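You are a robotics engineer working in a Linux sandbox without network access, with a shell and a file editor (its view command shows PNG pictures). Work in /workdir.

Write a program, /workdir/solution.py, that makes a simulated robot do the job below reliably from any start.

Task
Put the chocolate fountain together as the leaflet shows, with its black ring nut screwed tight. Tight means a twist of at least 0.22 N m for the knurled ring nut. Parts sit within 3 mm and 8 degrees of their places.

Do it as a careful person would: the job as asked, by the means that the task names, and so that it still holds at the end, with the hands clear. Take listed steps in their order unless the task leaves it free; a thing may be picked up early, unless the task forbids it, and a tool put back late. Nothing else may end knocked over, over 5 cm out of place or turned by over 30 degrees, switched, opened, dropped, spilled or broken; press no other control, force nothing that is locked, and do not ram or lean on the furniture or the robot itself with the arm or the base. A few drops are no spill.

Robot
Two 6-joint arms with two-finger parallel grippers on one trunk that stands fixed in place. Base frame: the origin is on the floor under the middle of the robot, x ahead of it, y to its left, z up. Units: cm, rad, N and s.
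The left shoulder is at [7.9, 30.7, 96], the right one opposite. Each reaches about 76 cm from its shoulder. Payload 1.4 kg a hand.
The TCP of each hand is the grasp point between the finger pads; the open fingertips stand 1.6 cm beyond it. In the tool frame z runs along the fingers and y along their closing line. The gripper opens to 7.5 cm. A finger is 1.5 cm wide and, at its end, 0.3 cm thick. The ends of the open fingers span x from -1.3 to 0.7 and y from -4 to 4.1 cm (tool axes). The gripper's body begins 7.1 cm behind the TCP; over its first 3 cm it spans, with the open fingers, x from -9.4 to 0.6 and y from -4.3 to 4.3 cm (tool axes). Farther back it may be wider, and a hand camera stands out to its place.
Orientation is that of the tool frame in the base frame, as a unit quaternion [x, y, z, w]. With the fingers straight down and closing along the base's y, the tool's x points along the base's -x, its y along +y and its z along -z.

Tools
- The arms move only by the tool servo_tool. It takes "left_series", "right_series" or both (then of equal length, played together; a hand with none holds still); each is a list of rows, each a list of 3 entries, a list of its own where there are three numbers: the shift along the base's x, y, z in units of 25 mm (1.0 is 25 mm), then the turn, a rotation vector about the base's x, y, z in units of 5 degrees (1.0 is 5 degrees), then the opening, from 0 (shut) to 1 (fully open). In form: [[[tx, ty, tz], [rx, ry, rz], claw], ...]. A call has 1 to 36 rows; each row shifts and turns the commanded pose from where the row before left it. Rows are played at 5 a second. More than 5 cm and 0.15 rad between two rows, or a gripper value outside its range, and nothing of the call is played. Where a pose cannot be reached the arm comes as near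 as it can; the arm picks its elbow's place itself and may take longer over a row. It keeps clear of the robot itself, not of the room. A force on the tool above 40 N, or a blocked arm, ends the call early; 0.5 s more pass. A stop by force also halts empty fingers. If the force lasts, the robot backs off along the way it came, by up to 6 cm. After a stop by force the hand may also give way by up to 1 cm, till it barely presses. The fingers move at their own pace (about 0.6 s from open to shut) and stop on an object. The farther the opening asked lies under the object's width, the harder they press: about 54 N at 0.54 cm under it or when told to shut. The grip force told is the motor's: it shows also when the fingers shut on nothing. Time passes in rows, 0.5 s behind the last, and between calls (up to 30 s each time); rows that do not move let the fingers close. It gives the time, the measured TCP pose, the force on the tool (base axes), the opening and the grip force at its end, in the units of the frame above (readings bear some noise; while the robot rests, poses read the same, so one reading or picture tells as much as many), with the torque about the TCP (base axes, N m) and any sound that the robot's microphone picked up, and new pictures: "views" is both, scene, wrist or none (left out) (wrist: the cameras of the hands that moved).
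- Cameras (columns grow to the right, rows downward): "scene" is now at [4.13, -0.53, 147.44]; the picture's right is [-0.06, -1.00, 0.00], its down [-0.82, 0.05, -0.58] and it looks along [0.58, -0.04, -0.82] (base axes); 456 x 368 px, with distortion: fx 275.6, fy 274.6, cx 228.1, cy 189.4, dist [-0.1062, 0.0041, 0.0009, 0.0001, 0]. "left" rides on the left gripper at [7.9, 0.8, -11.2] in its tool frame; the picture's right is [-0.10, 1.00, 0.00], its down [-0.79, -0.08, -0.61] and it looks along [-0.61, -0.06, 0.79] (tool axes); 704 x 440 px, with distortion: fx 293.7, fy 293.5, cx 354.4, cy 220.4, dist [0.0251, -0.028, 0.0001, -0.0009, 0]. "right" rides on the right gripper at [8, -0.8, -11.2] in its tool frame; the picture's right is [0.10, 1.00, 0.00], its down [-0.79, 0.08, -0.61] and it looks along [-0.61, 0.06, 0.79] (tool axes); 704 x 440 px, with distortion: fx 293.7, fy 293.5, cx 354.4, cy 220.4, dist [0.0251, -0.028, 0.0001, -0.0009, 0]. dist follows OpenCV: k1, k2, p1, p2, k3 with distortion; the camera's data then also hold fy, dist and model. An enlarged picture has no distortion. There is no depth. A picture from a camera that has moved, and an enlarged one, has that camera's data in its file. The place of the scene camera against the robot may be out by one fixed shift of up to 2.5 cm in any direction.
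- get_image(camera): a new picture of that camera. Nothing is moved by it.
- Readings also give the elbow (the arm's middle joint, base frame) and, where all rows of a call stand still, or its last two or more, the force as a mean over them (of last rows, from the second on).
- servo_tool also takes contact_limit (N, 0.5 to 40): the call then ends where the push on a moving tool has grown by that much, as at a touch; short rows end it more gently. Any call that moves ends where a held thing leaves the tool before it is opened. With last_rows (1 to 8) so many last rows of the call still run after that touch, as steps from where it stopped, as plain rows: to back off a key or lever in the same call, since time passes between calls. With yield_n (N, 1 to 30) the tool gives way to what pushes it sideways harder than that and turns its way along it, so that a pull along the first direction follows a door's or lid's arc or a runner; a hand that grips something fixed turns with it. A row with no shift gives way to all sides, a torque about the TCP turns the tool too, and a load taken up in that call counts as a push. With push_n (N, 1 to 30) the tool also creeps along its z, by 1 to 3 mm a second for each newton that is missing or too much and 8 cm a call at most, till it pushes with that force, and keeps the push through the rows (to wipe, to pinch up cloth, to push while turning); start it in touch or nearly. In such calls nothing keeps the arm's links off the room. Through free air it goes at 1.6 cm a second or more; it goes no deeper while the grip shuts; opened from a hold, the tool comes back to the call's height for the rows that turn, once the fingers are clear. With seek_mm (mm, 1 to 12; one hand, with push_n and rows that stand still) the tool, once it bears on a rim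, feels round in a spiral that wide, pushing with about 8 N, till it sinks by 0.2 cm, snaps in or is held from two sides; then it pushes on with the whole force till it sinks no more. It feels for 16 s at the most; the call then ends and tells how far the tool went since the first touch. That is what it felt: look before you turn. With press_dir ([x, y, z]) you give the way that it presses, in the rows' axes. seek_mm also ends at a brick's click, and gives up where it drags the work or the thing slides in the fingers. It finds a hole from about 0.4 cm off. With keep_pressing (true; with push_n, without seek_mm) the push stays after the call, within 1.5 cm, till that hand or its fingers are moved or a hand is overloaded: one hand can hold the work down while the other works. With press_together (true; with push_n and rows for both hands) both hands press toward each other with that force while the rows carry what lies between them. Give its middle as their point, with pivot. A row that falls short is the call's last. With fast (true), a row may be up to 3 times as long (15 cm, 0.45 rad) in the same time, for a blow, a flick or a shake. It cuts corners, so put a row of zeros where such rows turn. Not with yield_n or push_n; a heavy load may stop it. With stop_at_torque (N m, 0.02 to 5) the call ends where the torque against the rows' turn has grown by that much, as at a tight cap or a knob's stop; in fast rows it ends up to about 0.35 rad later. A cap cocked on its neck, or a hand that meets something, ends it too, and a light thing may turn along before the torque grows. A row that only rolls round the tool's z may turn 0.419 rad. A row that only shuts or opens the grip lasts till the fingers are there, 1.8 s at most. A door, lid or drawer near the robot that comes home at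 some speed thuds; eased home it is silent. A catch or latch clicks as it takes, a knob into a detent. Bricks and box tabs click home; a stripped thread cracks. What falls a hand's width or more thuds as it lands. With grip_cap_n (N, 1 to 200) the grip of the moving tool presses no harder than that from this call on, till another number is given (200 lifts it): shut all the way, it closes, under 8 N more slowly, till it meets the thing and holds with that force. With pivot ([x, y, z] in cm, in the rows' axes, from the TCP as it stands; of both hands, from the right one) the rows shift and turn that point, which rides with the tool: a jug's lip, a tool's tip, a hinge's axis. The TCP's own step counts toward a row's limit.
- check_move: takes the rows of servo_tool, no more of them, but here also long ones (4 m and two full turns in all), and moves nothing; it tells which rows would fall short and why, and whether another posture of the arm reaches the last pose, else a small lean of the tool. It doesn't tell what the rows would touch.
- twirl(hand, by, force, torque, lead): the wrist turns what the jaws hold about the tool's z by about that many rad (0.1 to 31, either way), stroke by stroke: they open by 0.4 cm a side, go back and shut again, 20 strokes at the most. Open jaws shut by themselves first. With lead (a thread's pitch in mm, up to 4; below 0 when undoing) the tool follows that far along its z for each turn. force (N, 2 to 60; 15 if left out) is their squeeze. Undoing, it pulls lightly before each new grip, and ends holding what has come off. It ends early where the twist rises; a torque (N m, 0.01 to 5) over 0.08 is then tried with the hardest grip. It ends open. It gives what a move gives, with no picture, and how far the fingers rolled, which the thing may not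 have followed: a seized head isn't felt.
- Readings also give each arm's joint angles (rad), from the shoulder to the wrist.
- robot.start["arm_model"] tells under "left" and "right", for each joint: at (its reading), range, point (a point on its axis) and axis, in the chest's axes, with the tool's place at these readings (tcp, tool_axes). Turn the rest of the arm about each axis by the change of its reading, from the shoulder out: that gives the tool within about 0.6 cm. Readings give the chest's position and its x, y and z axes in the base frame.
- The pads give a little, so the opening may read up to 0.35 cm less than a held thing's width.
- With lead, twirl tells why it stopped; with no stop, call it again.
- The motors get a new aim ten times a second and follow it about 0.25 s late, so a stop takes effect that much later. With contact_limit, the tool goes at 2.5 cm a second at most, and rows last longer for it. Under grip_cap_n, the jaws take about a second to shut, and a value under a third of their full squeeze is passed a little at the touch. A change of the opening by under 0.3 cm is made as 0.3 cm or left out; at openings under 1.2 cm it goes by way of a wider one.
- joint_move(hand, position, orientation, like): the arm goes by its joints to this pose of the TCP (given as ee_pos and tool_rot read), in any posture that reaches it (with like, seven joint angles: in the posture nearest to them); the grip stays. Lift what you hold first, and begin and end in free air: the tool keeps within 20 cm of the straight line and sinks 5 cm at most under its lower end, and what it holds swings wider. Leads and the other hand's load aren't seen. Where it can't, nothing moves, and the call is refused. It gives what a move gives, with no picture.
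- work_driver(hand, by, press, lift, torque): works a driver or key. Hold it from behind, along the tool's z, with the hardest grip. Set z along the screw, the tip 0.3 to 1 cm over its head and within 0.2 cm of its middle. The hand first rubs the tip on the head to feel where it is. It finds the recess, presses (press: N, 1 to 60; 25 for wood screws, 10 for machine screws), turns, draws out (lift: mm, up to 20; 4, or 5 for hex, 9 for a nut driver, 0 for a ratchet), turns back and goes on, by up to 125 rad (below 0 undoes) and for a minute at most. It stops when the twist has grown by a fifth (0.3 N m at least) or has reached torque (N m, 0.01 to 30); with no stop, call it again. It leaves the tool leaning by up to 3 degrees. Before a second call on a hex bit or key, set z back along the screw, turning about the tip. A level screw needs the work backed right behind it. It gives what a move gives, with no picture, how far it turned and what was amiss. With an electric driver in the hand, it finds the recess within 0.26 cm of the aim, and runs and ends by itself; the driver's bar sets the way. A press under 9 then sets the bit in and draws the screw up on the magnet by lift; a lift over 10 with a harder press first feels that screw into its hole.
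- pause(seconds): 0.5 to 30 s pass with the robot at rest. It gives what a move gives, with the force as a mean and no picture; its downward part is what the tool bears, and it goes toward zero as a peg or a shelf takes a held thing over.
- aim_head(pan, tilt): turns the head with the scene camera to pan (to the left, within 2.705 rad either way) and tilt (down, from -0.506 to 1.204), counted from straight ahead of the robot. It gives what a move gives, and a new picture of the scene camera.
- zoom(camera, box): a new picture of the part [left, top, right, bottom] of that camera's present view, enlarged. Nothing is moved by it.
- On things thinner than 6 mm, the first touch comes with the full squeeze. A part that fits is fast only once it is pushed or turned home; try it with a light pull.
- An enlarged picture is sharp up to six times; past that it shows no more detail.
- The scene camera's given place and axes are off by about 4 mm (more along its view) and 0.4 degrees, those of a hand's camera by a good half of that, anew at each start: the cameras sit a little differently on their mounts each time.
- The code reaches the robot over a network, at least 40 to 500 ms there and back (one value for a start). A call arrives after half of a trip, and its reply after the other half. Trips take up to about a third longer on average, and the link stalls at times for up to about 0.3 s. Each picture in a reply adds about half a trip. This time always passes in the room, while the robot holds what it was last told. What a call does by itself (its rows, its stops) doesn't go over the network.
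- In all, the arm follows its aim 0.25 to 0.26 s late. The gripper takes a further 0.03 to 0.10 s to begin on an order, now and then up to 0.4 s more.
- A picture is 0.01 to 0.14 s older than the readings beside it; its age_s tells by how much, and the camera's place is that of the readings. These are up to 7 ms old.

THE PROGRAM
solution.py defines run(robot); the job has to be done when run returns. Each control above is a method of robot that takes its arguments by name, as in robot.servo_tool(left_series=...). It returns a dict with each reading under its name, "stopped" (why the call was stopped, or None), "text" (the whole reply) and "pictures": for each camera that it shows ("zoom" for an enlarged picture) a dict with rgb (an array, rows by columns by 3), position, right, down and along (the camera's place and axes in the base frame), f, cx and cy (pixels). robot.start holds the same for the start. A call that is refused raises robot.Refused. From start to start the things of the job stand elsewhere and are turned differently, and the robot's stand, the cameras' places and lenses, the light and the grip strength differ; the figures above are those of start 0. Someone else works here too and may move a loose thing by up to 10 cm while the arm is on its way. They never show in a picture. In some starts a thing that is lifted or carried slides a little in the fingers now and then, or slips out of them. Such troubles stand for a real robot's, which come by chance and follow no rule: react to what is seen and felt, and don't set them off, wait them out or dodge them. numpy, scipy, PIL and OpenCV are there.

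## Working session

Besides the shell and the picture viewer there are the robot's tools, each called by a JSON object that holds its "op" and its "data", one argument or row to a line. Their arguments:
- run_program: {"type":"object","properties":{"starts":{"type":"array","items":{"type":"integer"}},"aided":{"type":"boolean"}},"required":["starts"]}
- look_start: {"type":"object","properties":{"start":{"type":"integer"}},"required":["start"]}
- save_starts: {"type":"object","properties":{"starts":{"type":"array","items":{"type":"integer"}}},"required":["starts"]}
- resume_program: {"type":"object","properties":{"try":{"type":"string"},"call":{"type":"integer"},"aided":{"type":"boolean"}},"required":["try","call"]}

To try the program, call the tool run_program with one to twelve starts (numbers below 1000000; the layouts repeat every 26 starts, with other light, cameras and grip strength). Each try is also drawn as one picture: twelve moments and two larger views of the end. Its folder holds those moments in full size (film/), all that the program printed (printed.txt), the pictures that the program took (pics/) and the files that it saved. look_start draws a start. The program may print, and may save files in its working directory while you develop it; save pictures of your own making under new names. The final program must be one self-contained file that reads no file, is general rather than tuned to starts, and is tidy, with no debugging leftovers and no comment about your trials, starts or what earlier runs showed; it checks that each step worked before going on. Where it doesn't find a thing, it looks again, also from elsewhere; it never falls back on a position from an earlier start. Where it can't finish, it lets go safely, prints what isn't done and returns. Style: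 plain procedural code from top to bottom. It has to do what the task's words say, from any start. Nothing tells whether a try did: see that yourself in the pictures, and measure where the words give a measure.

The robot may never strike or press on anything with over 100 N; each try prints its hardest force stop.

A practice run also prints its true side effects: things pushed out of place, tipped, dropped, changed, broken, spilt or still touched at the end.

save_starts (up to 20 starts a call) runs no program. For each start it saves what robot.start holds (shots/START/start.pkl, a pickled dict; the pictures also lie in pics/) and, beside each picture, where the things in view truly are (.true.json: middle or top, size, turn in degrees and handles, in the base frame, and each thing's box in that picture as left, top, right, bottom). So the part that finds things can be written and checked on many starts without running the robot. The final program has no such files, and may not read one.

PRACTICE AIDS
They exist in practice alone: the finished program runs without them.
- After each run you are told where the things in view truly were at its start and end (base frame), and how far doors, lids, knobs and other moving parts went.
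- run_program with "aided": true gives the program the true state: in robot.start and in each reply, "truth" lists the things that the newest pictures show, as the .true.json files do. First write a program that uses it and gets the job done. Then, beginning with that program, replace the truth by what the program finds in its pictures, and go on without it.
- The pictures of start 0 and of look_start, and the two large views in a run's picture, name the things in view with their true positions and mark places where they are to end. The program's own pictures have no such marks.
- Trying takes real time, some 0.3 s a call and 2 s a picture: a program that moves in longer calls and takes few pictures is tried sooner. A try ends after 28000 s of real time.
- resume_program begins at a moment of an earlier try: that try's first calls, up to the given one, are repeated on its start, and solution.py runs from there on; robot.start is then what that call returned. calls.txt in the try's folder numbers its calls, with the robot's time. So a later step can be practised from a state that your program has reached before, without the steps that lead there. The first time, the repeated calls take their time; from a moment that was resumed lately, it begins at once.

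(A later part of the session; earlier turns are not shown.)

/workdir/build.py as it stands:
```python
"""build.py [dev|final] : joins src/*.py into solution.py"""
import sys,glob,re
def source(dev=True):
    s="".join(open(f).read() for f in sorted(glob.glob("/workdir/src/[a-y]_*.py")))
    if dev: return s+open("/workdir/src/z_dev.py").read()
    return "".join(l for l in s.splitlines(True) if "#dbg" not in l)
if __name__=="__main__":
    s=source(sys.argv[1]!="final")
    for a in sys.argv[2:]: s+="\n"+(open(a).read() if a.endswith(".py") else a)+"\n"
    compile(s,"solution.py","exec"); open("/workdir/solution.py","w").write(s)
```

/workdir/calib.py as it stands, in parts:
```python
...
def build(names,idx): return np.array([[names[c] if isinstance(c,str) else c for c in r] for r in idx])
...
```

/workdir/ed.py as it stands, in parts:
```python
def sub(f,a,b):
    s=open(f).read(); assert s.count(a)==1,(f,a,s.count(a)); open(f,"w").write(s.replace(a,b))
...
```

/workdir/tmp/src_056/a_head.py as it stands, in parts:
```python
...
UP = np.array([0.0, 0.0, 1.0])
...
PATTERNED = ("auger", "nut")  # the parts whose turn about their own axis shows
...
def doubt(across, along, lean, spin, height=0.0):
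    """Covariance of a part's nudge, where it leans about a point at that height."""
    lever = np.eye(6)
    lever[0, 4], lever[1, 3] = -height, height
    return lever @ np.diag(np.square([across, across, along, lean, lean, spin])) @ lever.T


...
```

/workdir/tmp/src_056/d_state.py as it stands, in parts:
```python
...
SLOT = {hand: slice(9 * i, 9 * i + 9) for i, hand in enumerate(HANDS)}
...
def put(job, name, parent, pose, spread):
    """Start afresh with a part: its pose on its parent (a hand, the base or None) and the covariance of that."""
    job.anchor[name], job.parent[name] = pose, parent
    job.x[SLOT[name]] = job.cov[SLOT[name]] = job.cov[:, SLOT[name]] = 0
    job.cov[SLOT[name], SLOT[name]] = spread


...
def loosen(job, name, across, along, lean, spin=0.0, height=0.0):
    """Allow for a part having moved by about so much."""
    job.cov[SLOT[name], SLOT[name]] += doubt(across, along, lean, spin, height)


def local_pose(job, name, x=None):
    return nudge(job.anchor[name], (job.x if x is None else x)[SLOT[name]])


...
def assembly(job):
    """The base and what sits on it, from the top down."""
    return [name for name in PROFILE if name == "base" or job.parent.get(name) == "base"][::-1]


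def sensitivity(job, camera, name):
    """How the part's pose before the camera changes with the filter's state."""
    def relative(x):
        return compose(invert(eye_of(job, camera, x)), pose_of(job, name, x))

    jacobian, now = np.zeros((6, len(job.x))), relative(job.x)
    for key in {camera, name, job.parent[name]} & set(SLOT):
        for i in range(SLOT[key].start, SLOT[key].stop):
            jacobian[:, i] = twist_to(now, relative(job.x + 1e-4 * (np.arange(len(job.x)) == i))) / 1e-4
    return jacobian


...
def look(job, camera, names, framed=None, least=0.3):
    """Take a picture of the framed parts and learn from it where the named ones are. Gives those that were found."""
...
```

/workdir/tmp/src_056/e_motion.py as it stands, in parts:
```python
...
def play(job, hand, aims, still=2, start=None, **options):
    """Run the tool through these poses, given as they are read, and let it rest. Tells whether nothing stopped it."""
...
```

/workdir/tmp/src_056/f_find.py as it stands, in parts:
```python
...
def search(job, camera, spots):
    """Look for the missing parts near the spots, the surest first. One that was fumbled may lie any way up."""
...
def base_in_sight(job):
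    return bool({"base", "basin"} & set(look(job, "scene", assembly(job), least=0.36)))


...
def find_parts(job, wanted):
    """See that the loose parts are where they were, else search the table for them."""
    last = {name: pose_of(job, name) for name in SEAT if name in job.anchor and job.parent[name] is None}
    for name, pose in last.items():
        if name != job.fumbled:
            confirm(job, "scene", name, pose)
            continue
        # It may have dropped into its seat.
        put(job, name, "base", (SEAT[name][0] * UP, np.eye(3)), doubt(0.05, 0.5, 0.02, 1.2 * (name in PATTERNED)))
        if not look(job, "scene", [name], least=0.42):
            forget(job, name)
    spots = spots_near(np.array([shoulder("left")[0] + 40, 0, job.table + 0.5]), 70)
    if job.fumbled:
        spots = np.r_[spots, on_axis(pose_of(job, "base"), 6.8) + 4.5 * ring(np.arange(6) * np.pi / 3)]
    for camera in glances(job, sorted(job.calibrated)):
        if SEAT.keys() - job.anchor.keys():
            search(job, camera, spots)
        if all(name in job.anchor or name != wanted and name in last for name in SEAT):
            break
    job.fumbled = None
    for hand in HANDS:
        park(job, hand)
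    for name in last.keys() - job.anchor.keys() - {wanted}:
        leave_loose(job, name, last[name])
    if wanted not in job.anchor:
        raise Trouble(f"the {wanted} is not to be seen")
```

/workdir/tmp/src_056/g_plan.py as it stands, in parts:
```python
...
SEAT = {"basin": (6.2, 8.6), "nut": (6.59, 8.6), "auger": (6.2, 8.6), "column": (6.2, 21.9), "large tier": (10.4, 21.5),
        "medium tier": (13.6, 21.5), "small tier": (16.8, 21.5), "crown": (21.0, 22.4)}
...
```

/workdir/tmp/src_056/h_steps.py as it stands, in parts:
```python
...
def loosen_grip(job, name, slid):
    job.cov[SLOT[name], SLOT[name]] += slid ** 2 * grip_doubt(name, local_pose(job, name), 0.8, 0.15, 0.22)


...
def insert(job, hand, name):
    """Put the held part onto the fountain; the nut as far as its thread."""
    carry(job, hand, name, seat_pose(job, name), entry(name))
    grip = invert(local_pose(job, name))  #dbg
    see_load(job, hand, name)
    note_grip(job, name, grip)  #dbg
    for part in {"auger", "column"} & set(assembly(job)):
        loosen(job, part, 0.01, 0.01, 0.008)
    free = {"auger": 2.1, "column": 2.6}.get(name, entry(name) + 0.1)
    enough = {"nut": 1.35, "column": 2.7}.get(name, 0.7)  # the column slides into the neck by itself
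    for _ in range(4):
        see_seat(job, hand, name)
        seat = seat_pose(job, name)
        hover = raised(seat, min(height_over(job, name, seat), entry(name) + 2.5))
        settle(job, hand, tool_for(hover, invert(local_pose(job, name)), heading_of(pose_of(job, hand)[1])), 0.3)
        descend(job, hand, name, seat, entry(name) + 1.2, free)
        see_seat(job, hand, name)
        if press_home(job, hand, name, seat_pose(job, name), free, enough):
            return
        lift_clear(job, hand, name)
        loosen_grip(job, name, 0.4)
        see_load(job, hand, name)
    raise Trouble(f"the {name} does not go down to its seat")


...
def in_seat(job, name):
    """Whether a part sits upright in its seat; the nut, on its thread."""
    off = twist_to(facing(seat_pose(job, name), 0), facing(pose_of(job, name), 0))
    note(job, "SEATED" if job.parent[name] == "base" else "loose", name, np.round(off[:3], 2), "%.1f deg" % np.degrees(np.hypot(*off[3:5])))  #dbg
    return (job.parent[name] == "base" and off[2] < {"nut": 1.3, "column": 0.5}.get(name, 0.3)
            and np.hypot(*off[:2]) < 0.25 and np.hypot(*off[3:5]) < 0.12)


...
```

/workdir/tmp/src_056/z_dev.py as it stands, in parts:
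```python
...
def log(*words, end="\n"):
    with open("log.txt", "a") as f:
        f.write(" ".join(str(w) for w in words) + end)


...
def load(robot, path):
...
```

```bash
cd /workdir && grep -n "SAVED" runs/058_start156/log.txt; awk '/SAVED 5/,0' runs/058_start156/log.txt | grep -v "step\|travel\|TEXT" | head -150
```

```text
1:    7 SAVED 10
77:  153 SAVED 9
137:  249 SAVED 8
256:  670 SAVED 7
331:  774 SAVED 6
415:  894 SAVED 5
495:  997 SAVED 4
573: 1091 SAVED 3
651: 1182 SAVED 2
722: 1250 SAVED 1
  894 SAVED 5
  894 look 120 s: colum s0.48 n153 odd0.8 d0.18 0.1deg 
           auger s0.31 n18 odd0.0 d0.04 0.2deg REJECTED
           nut s0.40 n92 odd1.9 d0.16 0.0deg 
           basin s0.74 n410 odd0.5 d0.05 0.1deg 
           base s0.51 n80 odd1.2 d0.01 0.1deg 
  894 look 121 s: large s0.64 n269 odd0.0 d0.01 0.0deg 
  894 look 122 s: mediu s0.58 n254 odd0.0 d0.00 0.0deg 
  894 look 123 s: small s0.46 n193 odd0.0 d0.02 0.0deg 
  894 look 124 s: crown s0.70 n155 odd0.0 d0.03 0.1deg 
  894 loose large tier [ 17.13 -20.08  -9.44] 0.1 deg
  894 TAKE large tier right tilt 0.95 heading -0.24 [ 63.1 -21.   75.9]
  907 look 125 r: large s0.67 n388 odd1.2 d0.52 0.6deg 
  912 look 126 r: large s0.55 n388 odd1.0 d0.28 0.2deg 
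  920 grip 4.17 54.1
  922 look 127 r: large s0.51 n262 odd0.8 d0.12 0.3deg 
  922 in hand [ 0.04  0.05 -0.15] [-0.2  0.1 -0. ]
  922 carry merit 1.41 heading 0.63
  930 look 128 r: large s0.46 n270 odd0.3 d0.00 0.1deg 
  930 in hand [ 0.  0. -0.] [-0.  0. -0.]
  930 look 129 s: colum s0.40 n74 odd0.7 d0.03 0.3deg 
           nut s0.40 n68 odd0.6 d0.03 0.0deg 
           basin s0.69 n333 odd0.3 d0.02 0.0deg 
           base s0.48 n56 odd0.7 d0.01 0.1deg 
           large s0.83 n111 odd0.9 d0.28 0.3deg 
  930 look 130 r: large s0.47 n258 odd0.5 d0.01 0.1deg 
           colum s0.60 n53 odd1.4 d0.15 0.2deg 
           auger s0.36 n12 odd0.0 d0.03 0.3deg REJECTED
  930 off [ 0.06 -0.56 15.65]
  943 look 131 s: colum s0.38 n59 odd1.1 d0.06 0.1deg 
           nut s0.40 n80 odd0.9 d0.04 0.0deg 
           basin s0.72 n286 odd0.4 d0.02 0.0deg 
           base s0.48 n67 odd1.1 d0.02 0.1deg 
           large s0.81 n124 odd0.6 d0.07 0.1deg 
  943 look 132 r: large s0.50 n253 odd0.5 d0.01 0.0deg 
           colum s0.70 n36 odd1.0 d0.08 0.2deg 
  943 off [-0.03 -0.05 11.95]
  984 pressed 0.65 at -0.10  [-0.12, 0.08, -0.94]
  988 look 133 r: large s0.56 n349 odd0.5 d0.09 0.2deg 
           colum s0.26 n22 odd0.0 d0.02 0.1deg REJECTED
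           nut s0.11 n66 odd0.0 d0.17 0.2deg REJECTED
           basin s0.73 n87 odd1.6 d0.10 0.4deg 
  997 look 134 s: base s0.33 n27 odd0.0 d0.09 0.0deg REJECTED
           basin s0.80 n414 odd0.6 d0.06 0.1deg 
           auger s0.28 n17 odd0.0 d0.00 0.1deg REJECTED
           colum s0.58 n80 odd1.0 d0.02 0.1deg 
           large s0.62 n288 odd2.3 d0.10 0.2deg 
  997 SEATED large tier [-0.07  0.07  0.  ] 0.3 deg
  997 SAVED 4
  997 look 135 s: large s0.60 n254 odd0.3 d0.03 0.1deg 
           colum s0.54 n83 odd1.1 d0.04 0.1deg 
           auger s0.28 n16 odd0.0 d0.00 0.0deg REJECTED
           basin s0.80 n412 odd0.9 d0.05 0.0deg 
           base s0.30 n26 odd0.0 d0.02 0.1deg REJECTED
  997 look 136 s: mediu s0.58 n253 odd0.0 d0.00 0.0deg 
  997 look 137 s: small s0.46 n193 odd0.0 d0.01 0.1deg 
  997 look 138 s: crown s0.67 n155 odd0.0 d0.02 0.1deg 
  997 loose medium tier [ -2.07 -24.77 -12.77] 0.6 deg
  997 TAKE medium tier right tilt 0.81 heading 0.11 [ 44.  -25.7  75.8]
 1007 look 139 r: mediu s0.69 n382 odd1.3 d0.40 0.7deg 
 1010 look 140 r: mediu s0.63 n433 odd0.5 d0.08 0.1deg 
 1015 grip 4.17 54.7
 1017 look 141 r: mediu s0.51 n363 odd0.2 d0.03 0.0deg 
 1017 in hand [0.09 0.05 0.1 ] [-0.  -0.1  0. ]
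 1017 carry merit 1.80 heading 0.63
 1024 look 142 r: mediu s0.51 n390 odd0.4 d0.01 0.1deg 
 1024 in hand [-0.  0. -0.] [0.1 0.  0. ]
 1024 look 143 s: large s0.57 n181 odd0.1 d0.01 0.0deg 
           colum s0.45 n33 odd0.0 d0.01 0.0deg REJECTED
           basin s0.68 n341 odd0.3 d0.04 0.0deg 
           base s0.30 n19 odd0.0 d0.01 0.1deg REJECTED
           mediu s0.73 n101 odd0.8 d0.31 0.3deg 
 1024 look 144 r: mediu s0.49 n345 odd0.2 d0.01 0.1deg 
           colum s0.76 n57 odd1.2 d0.17 0.4deg 
           auger s0.38 n16 odd0.0 d0.05 0.2deg REJECTED
 1024 off [ 0.23 -0.62 12.6 ]
 1041 look 145 s: large s0.58 n198 odd0.3 d0.04 0.0deg 
           basin s0.75 n316 odd0.4 d0.03 0.0deg 
           base s0.30 n22 odd0.0 d0.01 0.1deg REJECTED
           mediu s0.78 n115 odd0.8 d0.08 0.1deg 
 1041 look 146 r: mediu s0.46 n339 odd0.4 d0.01 0.1deg 
           large s0.51 n13 odd0.0 d0.05 0.1deg REJECTED
           colum s0.73 n40 odd0.5 d0.04 0.1deg 
           basin s0.64 n41 odd0.7 d0.03 0.2deg 
 1041 off [-0.05  0.14  8.68]
 1078 pressed 0.94 at 0.08  [-1.08, -0.76, -0.88]
 1082 look 147 r: mediu s0.57 n350 odd1.0 d0.22 0.5deg 
           large s0.60 n49 odd1.4 d0.10 0.1deg 
           colum s0.46 n29 odd0.0 d0.03 0.1deg REJECTED
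           basin s0.75 n89 odd1.8 d0.10 0.1deg 
 1091 look 148 s: base s0.37 n27 odd0.0 d0.13 0.0deg REJECTED
           basin s0.80 n401 odd0.7 d0.05 0.1deg 
           auger s0.33 n20 odd0.0 d0.00 0.0deg REJECTED
           colum s0.59 n58 odd0.8 d0.03 0.0deg 
           large s0.70 n165 odd1.2 d0.03 0.1deg 
           mediu s0.63 n266 odd1.2 d0.07 0.1deg 
 1091 SEATED medium tier [-0.03  0.03  0.02] 0.3 deg
 1091 SAVED 3
 1091 look 149 s: mediu s0.66 n223 odd0.4 d0.09 0.1deg 
           large s0.67 n141 odd0.8 d0.05 0.1deg 
           colum s0.52 n62 odd1.0 d0.05 0.1deg 
           auger s0.32 n17 odd0.0 d0.00 0.1deg REJECTED
           basin s0.79 n398 odd0.8 d0.02 0.0deg 
           base s0.36 n27 odd0.0 d0.01 0.1deg REJECTED
 1091 look 150 s: small s0.47 n194 odd0.0 d0.02 0.0deg 
 1091 look 151 s: crown s0.68 n155 odd0.0 d0.01 0.0deg 
 1091 loose small tier [ -5.38 -40.24 -16.23] 10.4 deg
 1091 TAKE small tier right tilt 0.81 heading -1.31 [ 40.7 -41.2  75.4]
 1099 look 152 r: small s0.53 n363 odd1.2 d0.53 0.4deg 
 1105 look 153 r: small s0.49 n440 odd0.9 d0.20 0.2deg 
 1111 grip 4.14 54.3
 1113 look 154 r: small s0.41 n371 odd0.0 d0.21 0.4deg REJECTED
 1113 look 155 r: small s0.39 n337 odd0.0 d0.22 0.8deg REJECTED
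 1113 look 156 r: small s0.41 n371 odd1.3 d0.21 0.4deg 
 1113 in hand [-0.04  0.04 -0.01] [0.3 0.2 0. ]
 1113 carry merit 1.80 heading 0.63
 1126 look 157 r: small s0.43 n390 odd1.5 d0.04 0.4deg 
 1126 in hand [0.01 0.01 0.  ] [-0.  -0.2 -0. ]
 1126 look 158 s: mediu s0.64 n164 odd0.3 d0.02 0.0deg 
           large s0.58 n103 odd0.6 d0.02 0.1deg 
           colum s0.52 n25 odd0.0 d0.01 0.0deg REJECTED
           basin s0.72 n344 odd0.6 d0.03 0.0deg 
           base s0.30 n19 odd0.0 d0.01 0.1deg REJECTED
           small s0.48 n77 odd1.6 d0.72 0.3deg 
 1126 look 159 r: small s0.42 n321 odd0.9 d0.02 0.2deg 
           mediu s0.40 n14 odd0.0 d0.15 0.1deg REJECTED
           colum s0.76 n72 odd1.0 d0.17 0.3deg 
           auger s0.41 n14 odd0.0 d0.03 0.3deg REJECTED
 1126 off [-0.29 -0.91  8.58]
 1138 look 160 s: mediu s0.62 n176 odd0.3 d0.01 0.1deg 
           large s0.60 n124 odd0.7 d0.02 0.1deg 
           basin s0.73 n335 odd0.7 d0.03 0.1deg 
           base s0.25 n23 odd0.0 d0.00 0.0deg REJECTED
           small s0.38 n89 odd1.7 d0.22 0.3deg 
 1138 look 161 r: small s0.38 n312 odd0.4 d0.01 0.1deg 
           mediu s0.66 n143 odd0.8 d0.08 0.0deg 
           colum s0.54 n30 odd0.0 d0.04 0.2deg REJECTED
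 1138 off [-0.    0.1   5.44]
 1169 pressed 0.75 at 0.03  [-0.61, 0.11, -1.0]
 1173 look 162 r: small s0.42 n344 odd0.9 d0.15 0.4deg 
           mediu s0.64 n68 odd1.2 d0.11 0.1deg 
           colum s0.54 n74 odd0.7 d0.05 0.1deg 
           basin s0.66 n34 odd0.0 d0.04 0.0deg REJECTED
 1182 look 163 s: base s0.32 n27 odd0.0 d0.06 0.0deg REJECTED
           basin s0.79 n377 odd0.7 d0.06 0.1deg 
           auger s0.31 n18 odd0.0 d0.00 0.1deg REJECTED
           colum s0.52 n50 odd1.0 d0.05 0.2deg 
           large s0.69 n164 odd0.6 d0.01 0.1deg 
           mediu s0.64 n149 odd0.5 d0.05 0.0deg 
           small s0.46 n232 odd1.6 d0.16 0.4deg 
```

```bash
cd /workdir && cat > t23.py <<'EOF'
import glob, re, numpy as np, collections
odd = collections.defaultdict(list); rej = collections.Counter()
for f in glob.glob("runs/05[68]_start*/log.txt") + glob.glob("runs/04[3-6]_start*/log.txt"):
    cam = None
    for l in open(f):
        m = re.search(r"look \d+ (\w):", l)
        if m: cam = m.group(1)
        m = re.search(r" (\w+) s([\d.]+) n(\d+) odd([\d.]+) d", l)
        if m and float(m.group(2)) > 0.36 and int(m.group(3)) >= 35:
            k = ("scene" if cam == "s" else "hand", m.group(1)); odd[k].append(float(m.group(4)))
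            if float(m.group(4)) > 6: rej[k] += 1
for k in sorted(odd):
    a = np.array(odd[k]); print(k, len(a), np.round(np.percentile(a, [50, 90, 99, 100]), 1), rej[k])
EOF
python t23.py
```

```text
('hand', 'auger') 213 [0.9 1.8 2.8 3.9] 0
('hand', 'base') 1061 [1.2 1.8 2.2 4.3] 0
('hand', 'basin') 568 [1.1 2.  3.4 8.9] 2
('hand', 'colum') 429 [1.  1.9 2.9 3.8] 0
('hand', 'crown') 166 [0.6 2.2 3.1 3.6] 0
('hand', 'large') 288 [0.5 1.5 3.1 3.4] 0
('hand', 'mediu') 308 [0.8 1.5 3.1 5.4] 0
('hand', 'nut') 1104 [1.2 3.2 4.1 5.3] 0
('hand', 'small') 259 [0.8 1.7 2.9 3. ] 0
('scene', 'auger') 298 [0.6 1.4 2.  2.4] 0
('scene', 'base') 685 [0.7 1.6 3.1 3.7] 0
('scene', 'basin') 985 [0.6 1.5 3.  5. ] 0
('scene', 'colum') 511 [0.8 1.4 2.3 3.3] 0
('scene', 'crown') 404 [0.1 1.  1.8 2.2] 0
('scene', 'large') 636 [0.4 1.3 2.8 4.9] 0
('scene', 'mediu') 569 [0.3 1.1 2.5 3.1] 0
('scene', 'nut') 377 [0.9 1.7 2.8 3.4] 0
('scene', 'small') 481 [0.3 1.2 2.1 3. ] 0
```

```bash
cd /workdir && cat > t24.py <<'EOF'
import json, sys, os, numpy as np, cv2
import build
exec(build.source(True))
from PIL import Image
os.makedirs("tmp/o", exist_ok=True); os.chdir("tmp/o")
def pic(path):
    d = json.load(open(path + ".json")); d["rgb"] = np.array(Image.open(path + ".png").convert("RGB")); return d
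P = "/workdir/runs/057_start156/pics/"
class R:
    start = {}
    n = 597
    def zoom(self, camera, box): return dict(pictures=dict(zoom=pic(P + "%d_zoom" % self.n)))
def log(*w, end="\n"): print(*w, end=end)
r = R(); job = load(r, "/workdir/runs/058_start156/job_3.pkl")
for n in assembly(job): print(n, np.round(local_pose(job, n)[0], 2), np.round(np.sqrt(np.diag(job.cov[SLOT[n], SLOT[n]])), 3))
name = "medium tier"
put(job, name, "base", (SEAT[name][0] * UP, np.eye(3)), doubt(0.04, 0.3, 0.015, 0.05))
loosen(job, "base", 0.15, 0.02, 0.001)
r.n = 596; print(look(job, "scene", assembly(job)[::-1], [name, "basin"]))
pose = local_pose(job, name); put(job, name, "base", (np.r_[pose[0][:2], SEAT[name][0]], pose[1]), doubt(0.04, 0.04, 0.008, 0.05))
for r.n in (597, 607, 597):
    loosen(job, "base", 0.2, 0.02, 0.001)
    print(base_in_sight(job))
for n in assembly(job): print(n, np.round(local_pose(job, n)[0], 2), np.round(np.sqrt(np.diag(job.cov[SLOT[n], SLOT[n]])), 3), in_seat(job, n) if n != "base" else "")
EOF
python t24.py
```

```text
medium tier [ 0.05  0.03 13.6 ] [0.04  0.04  0.04  0.008 0.008 0.05 ]
large tier [ 0.04  0.1  10.39] [0.016 0.016 0.025 0.003 0.003 0.05 ]
column [0.08 0.04 6.23] [0.027 0.024 0.033 0.003 0.003 0.049]
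auger [0.04 0.01 6.21] [0.034 0.03  0.04  0.012 0.012 0.048]
nut [-0.04  0.01  6.6 ] [0.018 0.009 0.025 0.004 0.004 0.009]
basin [0.03 0.07 6.17] [0.011 0.009 0.016 0.002 0.002 0.048]
base [45.98 -0.99 75.1 ] [0.041 0.026 0.046 0.002 0.002 0.003]
 1091 look 1 s: base s0.34 n27 odd0.0 d0.09 0.0deg REJECTED
           basin s0.79 n403 odd0.7 d0.13 0.1deg 
           auger s0.30 n20 odd0.0 d0.00 0.4deg REJECTED
           colum s0.53 n58 odd2.4 d0.03 0.3deg 
           large s0.63 n166 odd8.3 d0.20 0.2deg REJECTED
           mediu s0.63 n271 odd0.9 d0.07 0.5deg 
['basin', 'column', 'medium tier']
 1091 look 2 s: mediu s0.68 n227 odd0.3 d0.04 0.1deg 
           large s0.64 n142 odd3.6 d0.18 0.0deg 
           colum s0.49 n62 odd4.3 d0.05 0.4deg 
           auger s0.27 n16 odd0.0 d0.00 0.7deg REJECTED
           basin s0.79 n395 odd6.6 d0.17 0.1deg REJECTED
           base s0.21 n27 odd0.0 d0.03 0.1deg REJECTED
False
 1091 look 3 s: mediu s0.63 n213 odd0.3 d0.03 0.1deg 
           large s0.64 n137 odd2.2 d0.07 0.1deg 
           colum s0.43 n60 odd2.9 d0.05 0.3deg 
           auger s0.36 n17 odd0.0 d0.00 0.7deg REJECTED
           basin s0.78 n392 odd7.2 d0.19 0.2deg REJECTED
           base s0.15 n25 odd0.0 d0.03 0.1deg REJECTED
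False
 1091 look 4 s: mediu s0.68 n228 odd0.4 d0.06 0.1deg 
           large s0.63 n143 odd1.7 d0.05 0.2deg 
           colum s0.50 n63 odd2.0 d0.05 0.2deg 
           auger s0.28 n16 odd0.0 d0.00 0.7deg REJECTED
           basin s0.78 n394 odd7.6 d0.20 0.3deg REJECTED
           base s0.19 n27 odd0.0 d0.03 0.1deg REJECTED
False
 1091 SEATED medium tier [-0.05  0.04  0.  ] 0.4 deg
medium tier [ 0.03  0.06 13.62] [0.027 0.017 0.033 0.003 0.004 0.05 ] True
 1091 SEATED large tier [-0.06  0.04 -0.02] 0.3 deg
large tier [ 0.03  0.08 10.4 ] [0.015 0.016 0.025 0.003 0.003 0.05 ] True
 1091 SEATED column [0.08 0.04 0.02] 0.2 deg
column [0.08 0.04 6.22] [0.026 0.023 0.032 0.002 0.003 0.049] True
 1091 SEATED auger [0.04 0.01 0.01] 0.4 deg
auger [0.04 0.01 6.21] [0.034 0.03  0.04  0.012 0.012 0.048] True
 1091 SEATED nut [-0.04  0.01  0.01] 0.2 deg
nut [-0.04  0.01  6.6 ] [0.018 0.009 0.025 0.004 0.004 0.009] True
 1091 SEATED basin [ 0.03  0.07 -0.03] 0.3 deg
basin [0.03 0.07 6.17] [0.011 0.009 0.016 0.002 0.002 0.048] True
base [45.93 -1.2  75.1 ] [0.051 0.032 0.051 0.002 0.003 0.003] 
```

```bash
cd /workdir && cat ed.py && cat > tmp/edit1.py <<'EOF'
exec(open("ed.py").read())
sub(D, '''def sensitivity(job, camera, name):''', '''def jostle(job):
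    """Allow for the base having been pushed a little, and for the parts on it having shifted in their play."""
    loosen(job, "base", 0.2, 0.02, 0.001)
    for name in assembly(job)[:-2]:
        loosen(job, name, 0.1 if "tier" in name else 0.01, 0.01, 0.005)


def sensitivity(job, camera, name):''')
sub(F, '''    return bool({"base", "basin"} & set(look(job, "scene", assembly(job), least=0.36)))''',
'''    """Whether the base or its basin is seen. They are matched first, so that the looser parts cannot mislead."""
    stack = assembly(job)
    return bool(set(stack[-2:]) & set(look(job, "scene", stack[-2:] + stack[:-2], least=0.36)))''')
sub(F, '''        loosen(job, "base", 0.2, 0.02, 0.001)
        if base_in_sight''', '''        jostle(job)
        if base_in_sight''')
sub(F, '''doubt(0.05, 0.5, 0.02, 1.2 * (name in PATTERNED))''', '''doubt(0.08, 0.5, 0.02, 1.2 * (name in PATTERNED))''')
sub(H, '''        loosen(job, "base", 0.15, 0.02, 0.001)
        found = look(job, hand, assembly(job), [name])''', '''        jostle(job)
        found = look(job, hand, assembly(job), [name])''')
sub(H, '''        loosen_grip(job, name, 0.4)
        see_load''', '''        jostle(job)
        loosen_grip(job, name, 0.4)
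        see_load''')
sub(H, '''np.hypot(*off[:2]) < 0.25 and''', '''np.hypot(*off[:2]) < 0.3 and''')
EOF
python tmp/edit1.py && diff -r tmp/src_056 src; sed -i 's/loosen(job, "base", 0.2, 0.02, 0.001)/jostle(job)/; s/loosen(job, "base", 0.15, 0.02, 0.001)/jostle(job)/' t24.py; python t24.py
```

```text
def sub(f,a,b):
    s=open(f).read(); assert s.count(a)==1,(f,a,s.count(a)); open(f,"w").write(s.replace(a,b))
def swap(f,first,nxt,new):
    s=open(f).read(); a=s.index(first); b=s.index(nxt,a+1) if nxt else len(s); open(f,"w").write(s[:a]+new+s[b:])
A="src/a_head.py"; B="src/b_arm.py"; V="src/c_vision.py"; D="src/d_state.py"; M="src/e_motion.py"; F="src/f_find.py"; G="src/g_plan.py"; H="src/h_steps.py"; Z="src/z_dev.py"
diff -r tmp/src_056/d_state.py src/d_state.py
102a103,109
> def jostle(job):
>     """Allow for the base having been pushed a little, and for the parts on it having shifted in their play."""
>     loosen(job, "base", 0.2, 0.02, 0.001)
>     for name in assembly(job)[:-2]:
>         loosen(job, name, 0.1 if "tier" in name else 0.01, 0.01, 0.005)
> 
> 
diff -r tmp/src_056/f_find.py src/f_find.py
126c126,128
<     return bool({"base", "basin"} & set(look(job, "scene", assembly(job), least=0.36)))
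---
>     """Whether the base or its basin is seen. They are matched first, so that the looser parts cannot mislead."""
>     stack = assembly(job)
>     return bool(set(stack[-2:]) & set(look(job, "scene", stack[-2:] + stack[:-2], least=0.36)))
173c175
<         loosen(job, "base", 0.2, 0.02, 0.001)
---
>         jostle(job)
192c194
<         put(job, name, "base", (SEAT[name][0] * UP, np.eye(3)), doubt(0.05, 0.5, 0.02, 1.2 * (name in PATTERNED)))
---
>         put(job, name, "base", (SEAT[name][0] * UP, np.eye(3)), doubt(0.08, 0.5, 0.02, 1.2 * (name in PATTERNED)))
diff -r tmp/src_056/h_steps.py src/h_steps.py
253a254
>         jostle(job)
280c281
<             and np.hypot(*off[:2]) < 0.25 and np.hypot(*off[3:5]) < 0.12)
---
>             and np.hypot(*off[:2]) < 0.3 and np.hypot(*off[3:5]) < 0.12)
322c323
<         loosen(job, "base", 0.15, 0.02, 0.001)
---
>         jostle(job)
medium tier [ 0.05  0.03 13.6 ] [0.04  0.04  0.04  0.008 0.008 0.05 ]
large tier [ 0.04  0.1  10.39] [0.016 0.016 0.025 0.003 0.003 0.05 ]
column [0.08 0.04 6.23] [0.027 0.024 0.033 0.003 0.003 0.049]
auger [0.04 0.01 6.21] [0.034 0.03  0.04  0.012 0.012 0.048]
nut [-0.04  0.01  6.6 ] [0.018 0.009 0.025 0.004 0.004 0.009]
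basin [0.03 0.07 6.17] [0.011 0.009 0.016 0.002 0.002 0.048]
base [45.98 -0.99 75.1 ] [0.041 0.026 0.046 0.002 0.002 0.003]
 1091 look 1 s: base s0.34 n27 odd0.0 d0.10 0.0deg REJECTED
           basin s0.79 n403 odd0.6 d0.13 0.1deg 
           auger s0.30 n20 odd0.0 d0.00 0.4deg REJECTED
           colum s0.54 n58 odd1.2 d0.02 0.3deg 
           large s0.69 n166 odd2.3 d0.23 0.1deg 
           mediu s0.62 n271 odd0.6 d0.07 0.5deg 
['basin', 'column', 'large tier', 'medium tier']
 1091 look 2 s: basin s0.79 n394 odd0.2 d0.03 0.0deg 
           base s0.09 n27 odd0.0 d0.01 0.0deg REJECTED
           mediu s0.68 n227 odd0.6 d0.06 0.0deg 
           large s0.65 n142 odd0.3 d0.02 0.1deg 
           colum s0.49 n62 odd1.1 d0.05 0.0deg 
           auger s0.25 n18 odd0.0 d0.00 0.4deg REJECTED
True
 1091 look 3 s: basin s0.78 n393 odd0.1 d0.01 0.0deg 
           base s0.12 n25 odd0.0 d0.01 0.0deg REJECTED
           mediu s0.64 n210 odd0.1 d0.01 0.0deg 
           large s0.65 n137 odd0.1 d0.01 0.0deg 
           colum s0.44 n58 odd0.9 d0.04 0.1deg 
           auger s0.33 n18 odd0.0 d0.00 0.4deg REJECTED
True
 1091 look 4 s: basin s0.79 n395 odd0.1 d0.01 0.0deg 
           base s0.09 n27 odd0.0 d0.01 0.0deg REJECTED
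           mediu s0.68 n227 odd0.1 d0.02 0.0deg 
           large s0.65 n142 odd0.1 d0.01 0.0deg 
           colum s0.49 n62 odd1.0 d0.05 0.1deg 
           auger s0.26 n18 odd0.0 d0.00 0.4deg REJECTED
True
 1091 SEATED medium tier [-0.12 -0.03 -0.02] 0.7 deg
medium tier [-0.09 -0.03 13.59] [0.042 0.026 0.041 0.005 0.005 0.05 ] True
 1091 SEATED large tier [-0.19 -0.08 -0.02] 0.7 deg
large tier [-0.14 -0.06 10.39] [0.03  0.033 0.032 0.006 0.006 0.049] True
 1091 SEATED column [0.07 0.04 0.02] 0.4 deg
column [0.07 0.04 6.22] [0.032 0.03  0.038 0.003 0.004 0.049] True
 1091 SEATED auger [0.04 0.01 0.01] 0.4 deg
auger [0.04 0.01 6.21] [0.04  0.036 0.045 0.016 0.016 0.048] True
 1091 SEATED nut [-0.04  0.01  0.01] 0.2 deg
nut [-0.04  0.01  6.6 ] [0.027 0.022 0.032 0.011 0.011 0.009] True
 1091 SEATED basin [ 0.03  0.07 -0.03] 0.3 deg
basin [0.03 0.07 6.17] [0.011 0.009 0.016 0.002 0.002 0.048] True
base [46.1  -1.03 75.08] [0.044 0.027 0.048 0.002 0.003 0.003] 
```

```bash
cd /workdir && cp -r src tmp/src_059 && python build.py final && awk 'length>120' solution.py; cp solution.py tmp/final_059.py; python build.py dev; cat st.py
```

```text
"""st.py RUN : short digest of the logs of a run"""
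import sys,glob,re,collections
for d in sorted(glob.glob("runs/%s_*"%sys.argv[1]),key=lambda d:int(d.split("start")[1])):
    L=open(d+"/log.txt").read().split("\n"); print("==",d)
    print("  take:"," | ".join(re.sub(r".*TAKE (\w{3})\w*( tier)? (\w)\w* tilt (\S+).*",r"\1 \3 \4",l) for l in L if "TAKE" in l))
    print("  press:"," | ".join(re.sub(r".*pressed \S+ at (\S+) (sank)?.*",r"\1\2",l) for l in L if "pressed" in l))
    print("  seat:"," | ".join(re.sub(r".*SEATED (\w{3}).*\[\s*\S+\s+\S+\s+(\S+)\s*\] (\S+).*",r"\1 \2/\3",l) for l in L if "SEATED" in l))
    print("  nut:",*[l[6:] for l in L if "SCREW" in l],"strokes",sum("turn z" in l for l in L),*[l[6:-20] for l in L if "TWISTS" in l])
    big=[l[:60] for l in L if "in hand" in l and (max(abs(float(x)) for x in re.findall(r"-?\d+\.\d*",l)[:3])>.4 or max(abs(float(x)) for x in re.findall(r"-?\d+\.\d*",l)[3:])>3)]
    if big: print("  slid:",*big)
    odd=[l.strip()[:50] for l in L if "odd" in l and float(re.search(r"odd(\S+)",l)[1])>4]
    if odd: print("  odd:"," | ".join(odd[:8]))
    for l in L:
        if "TEXT" in l and "torque grew" not in l: print("  ",l[:200])
```

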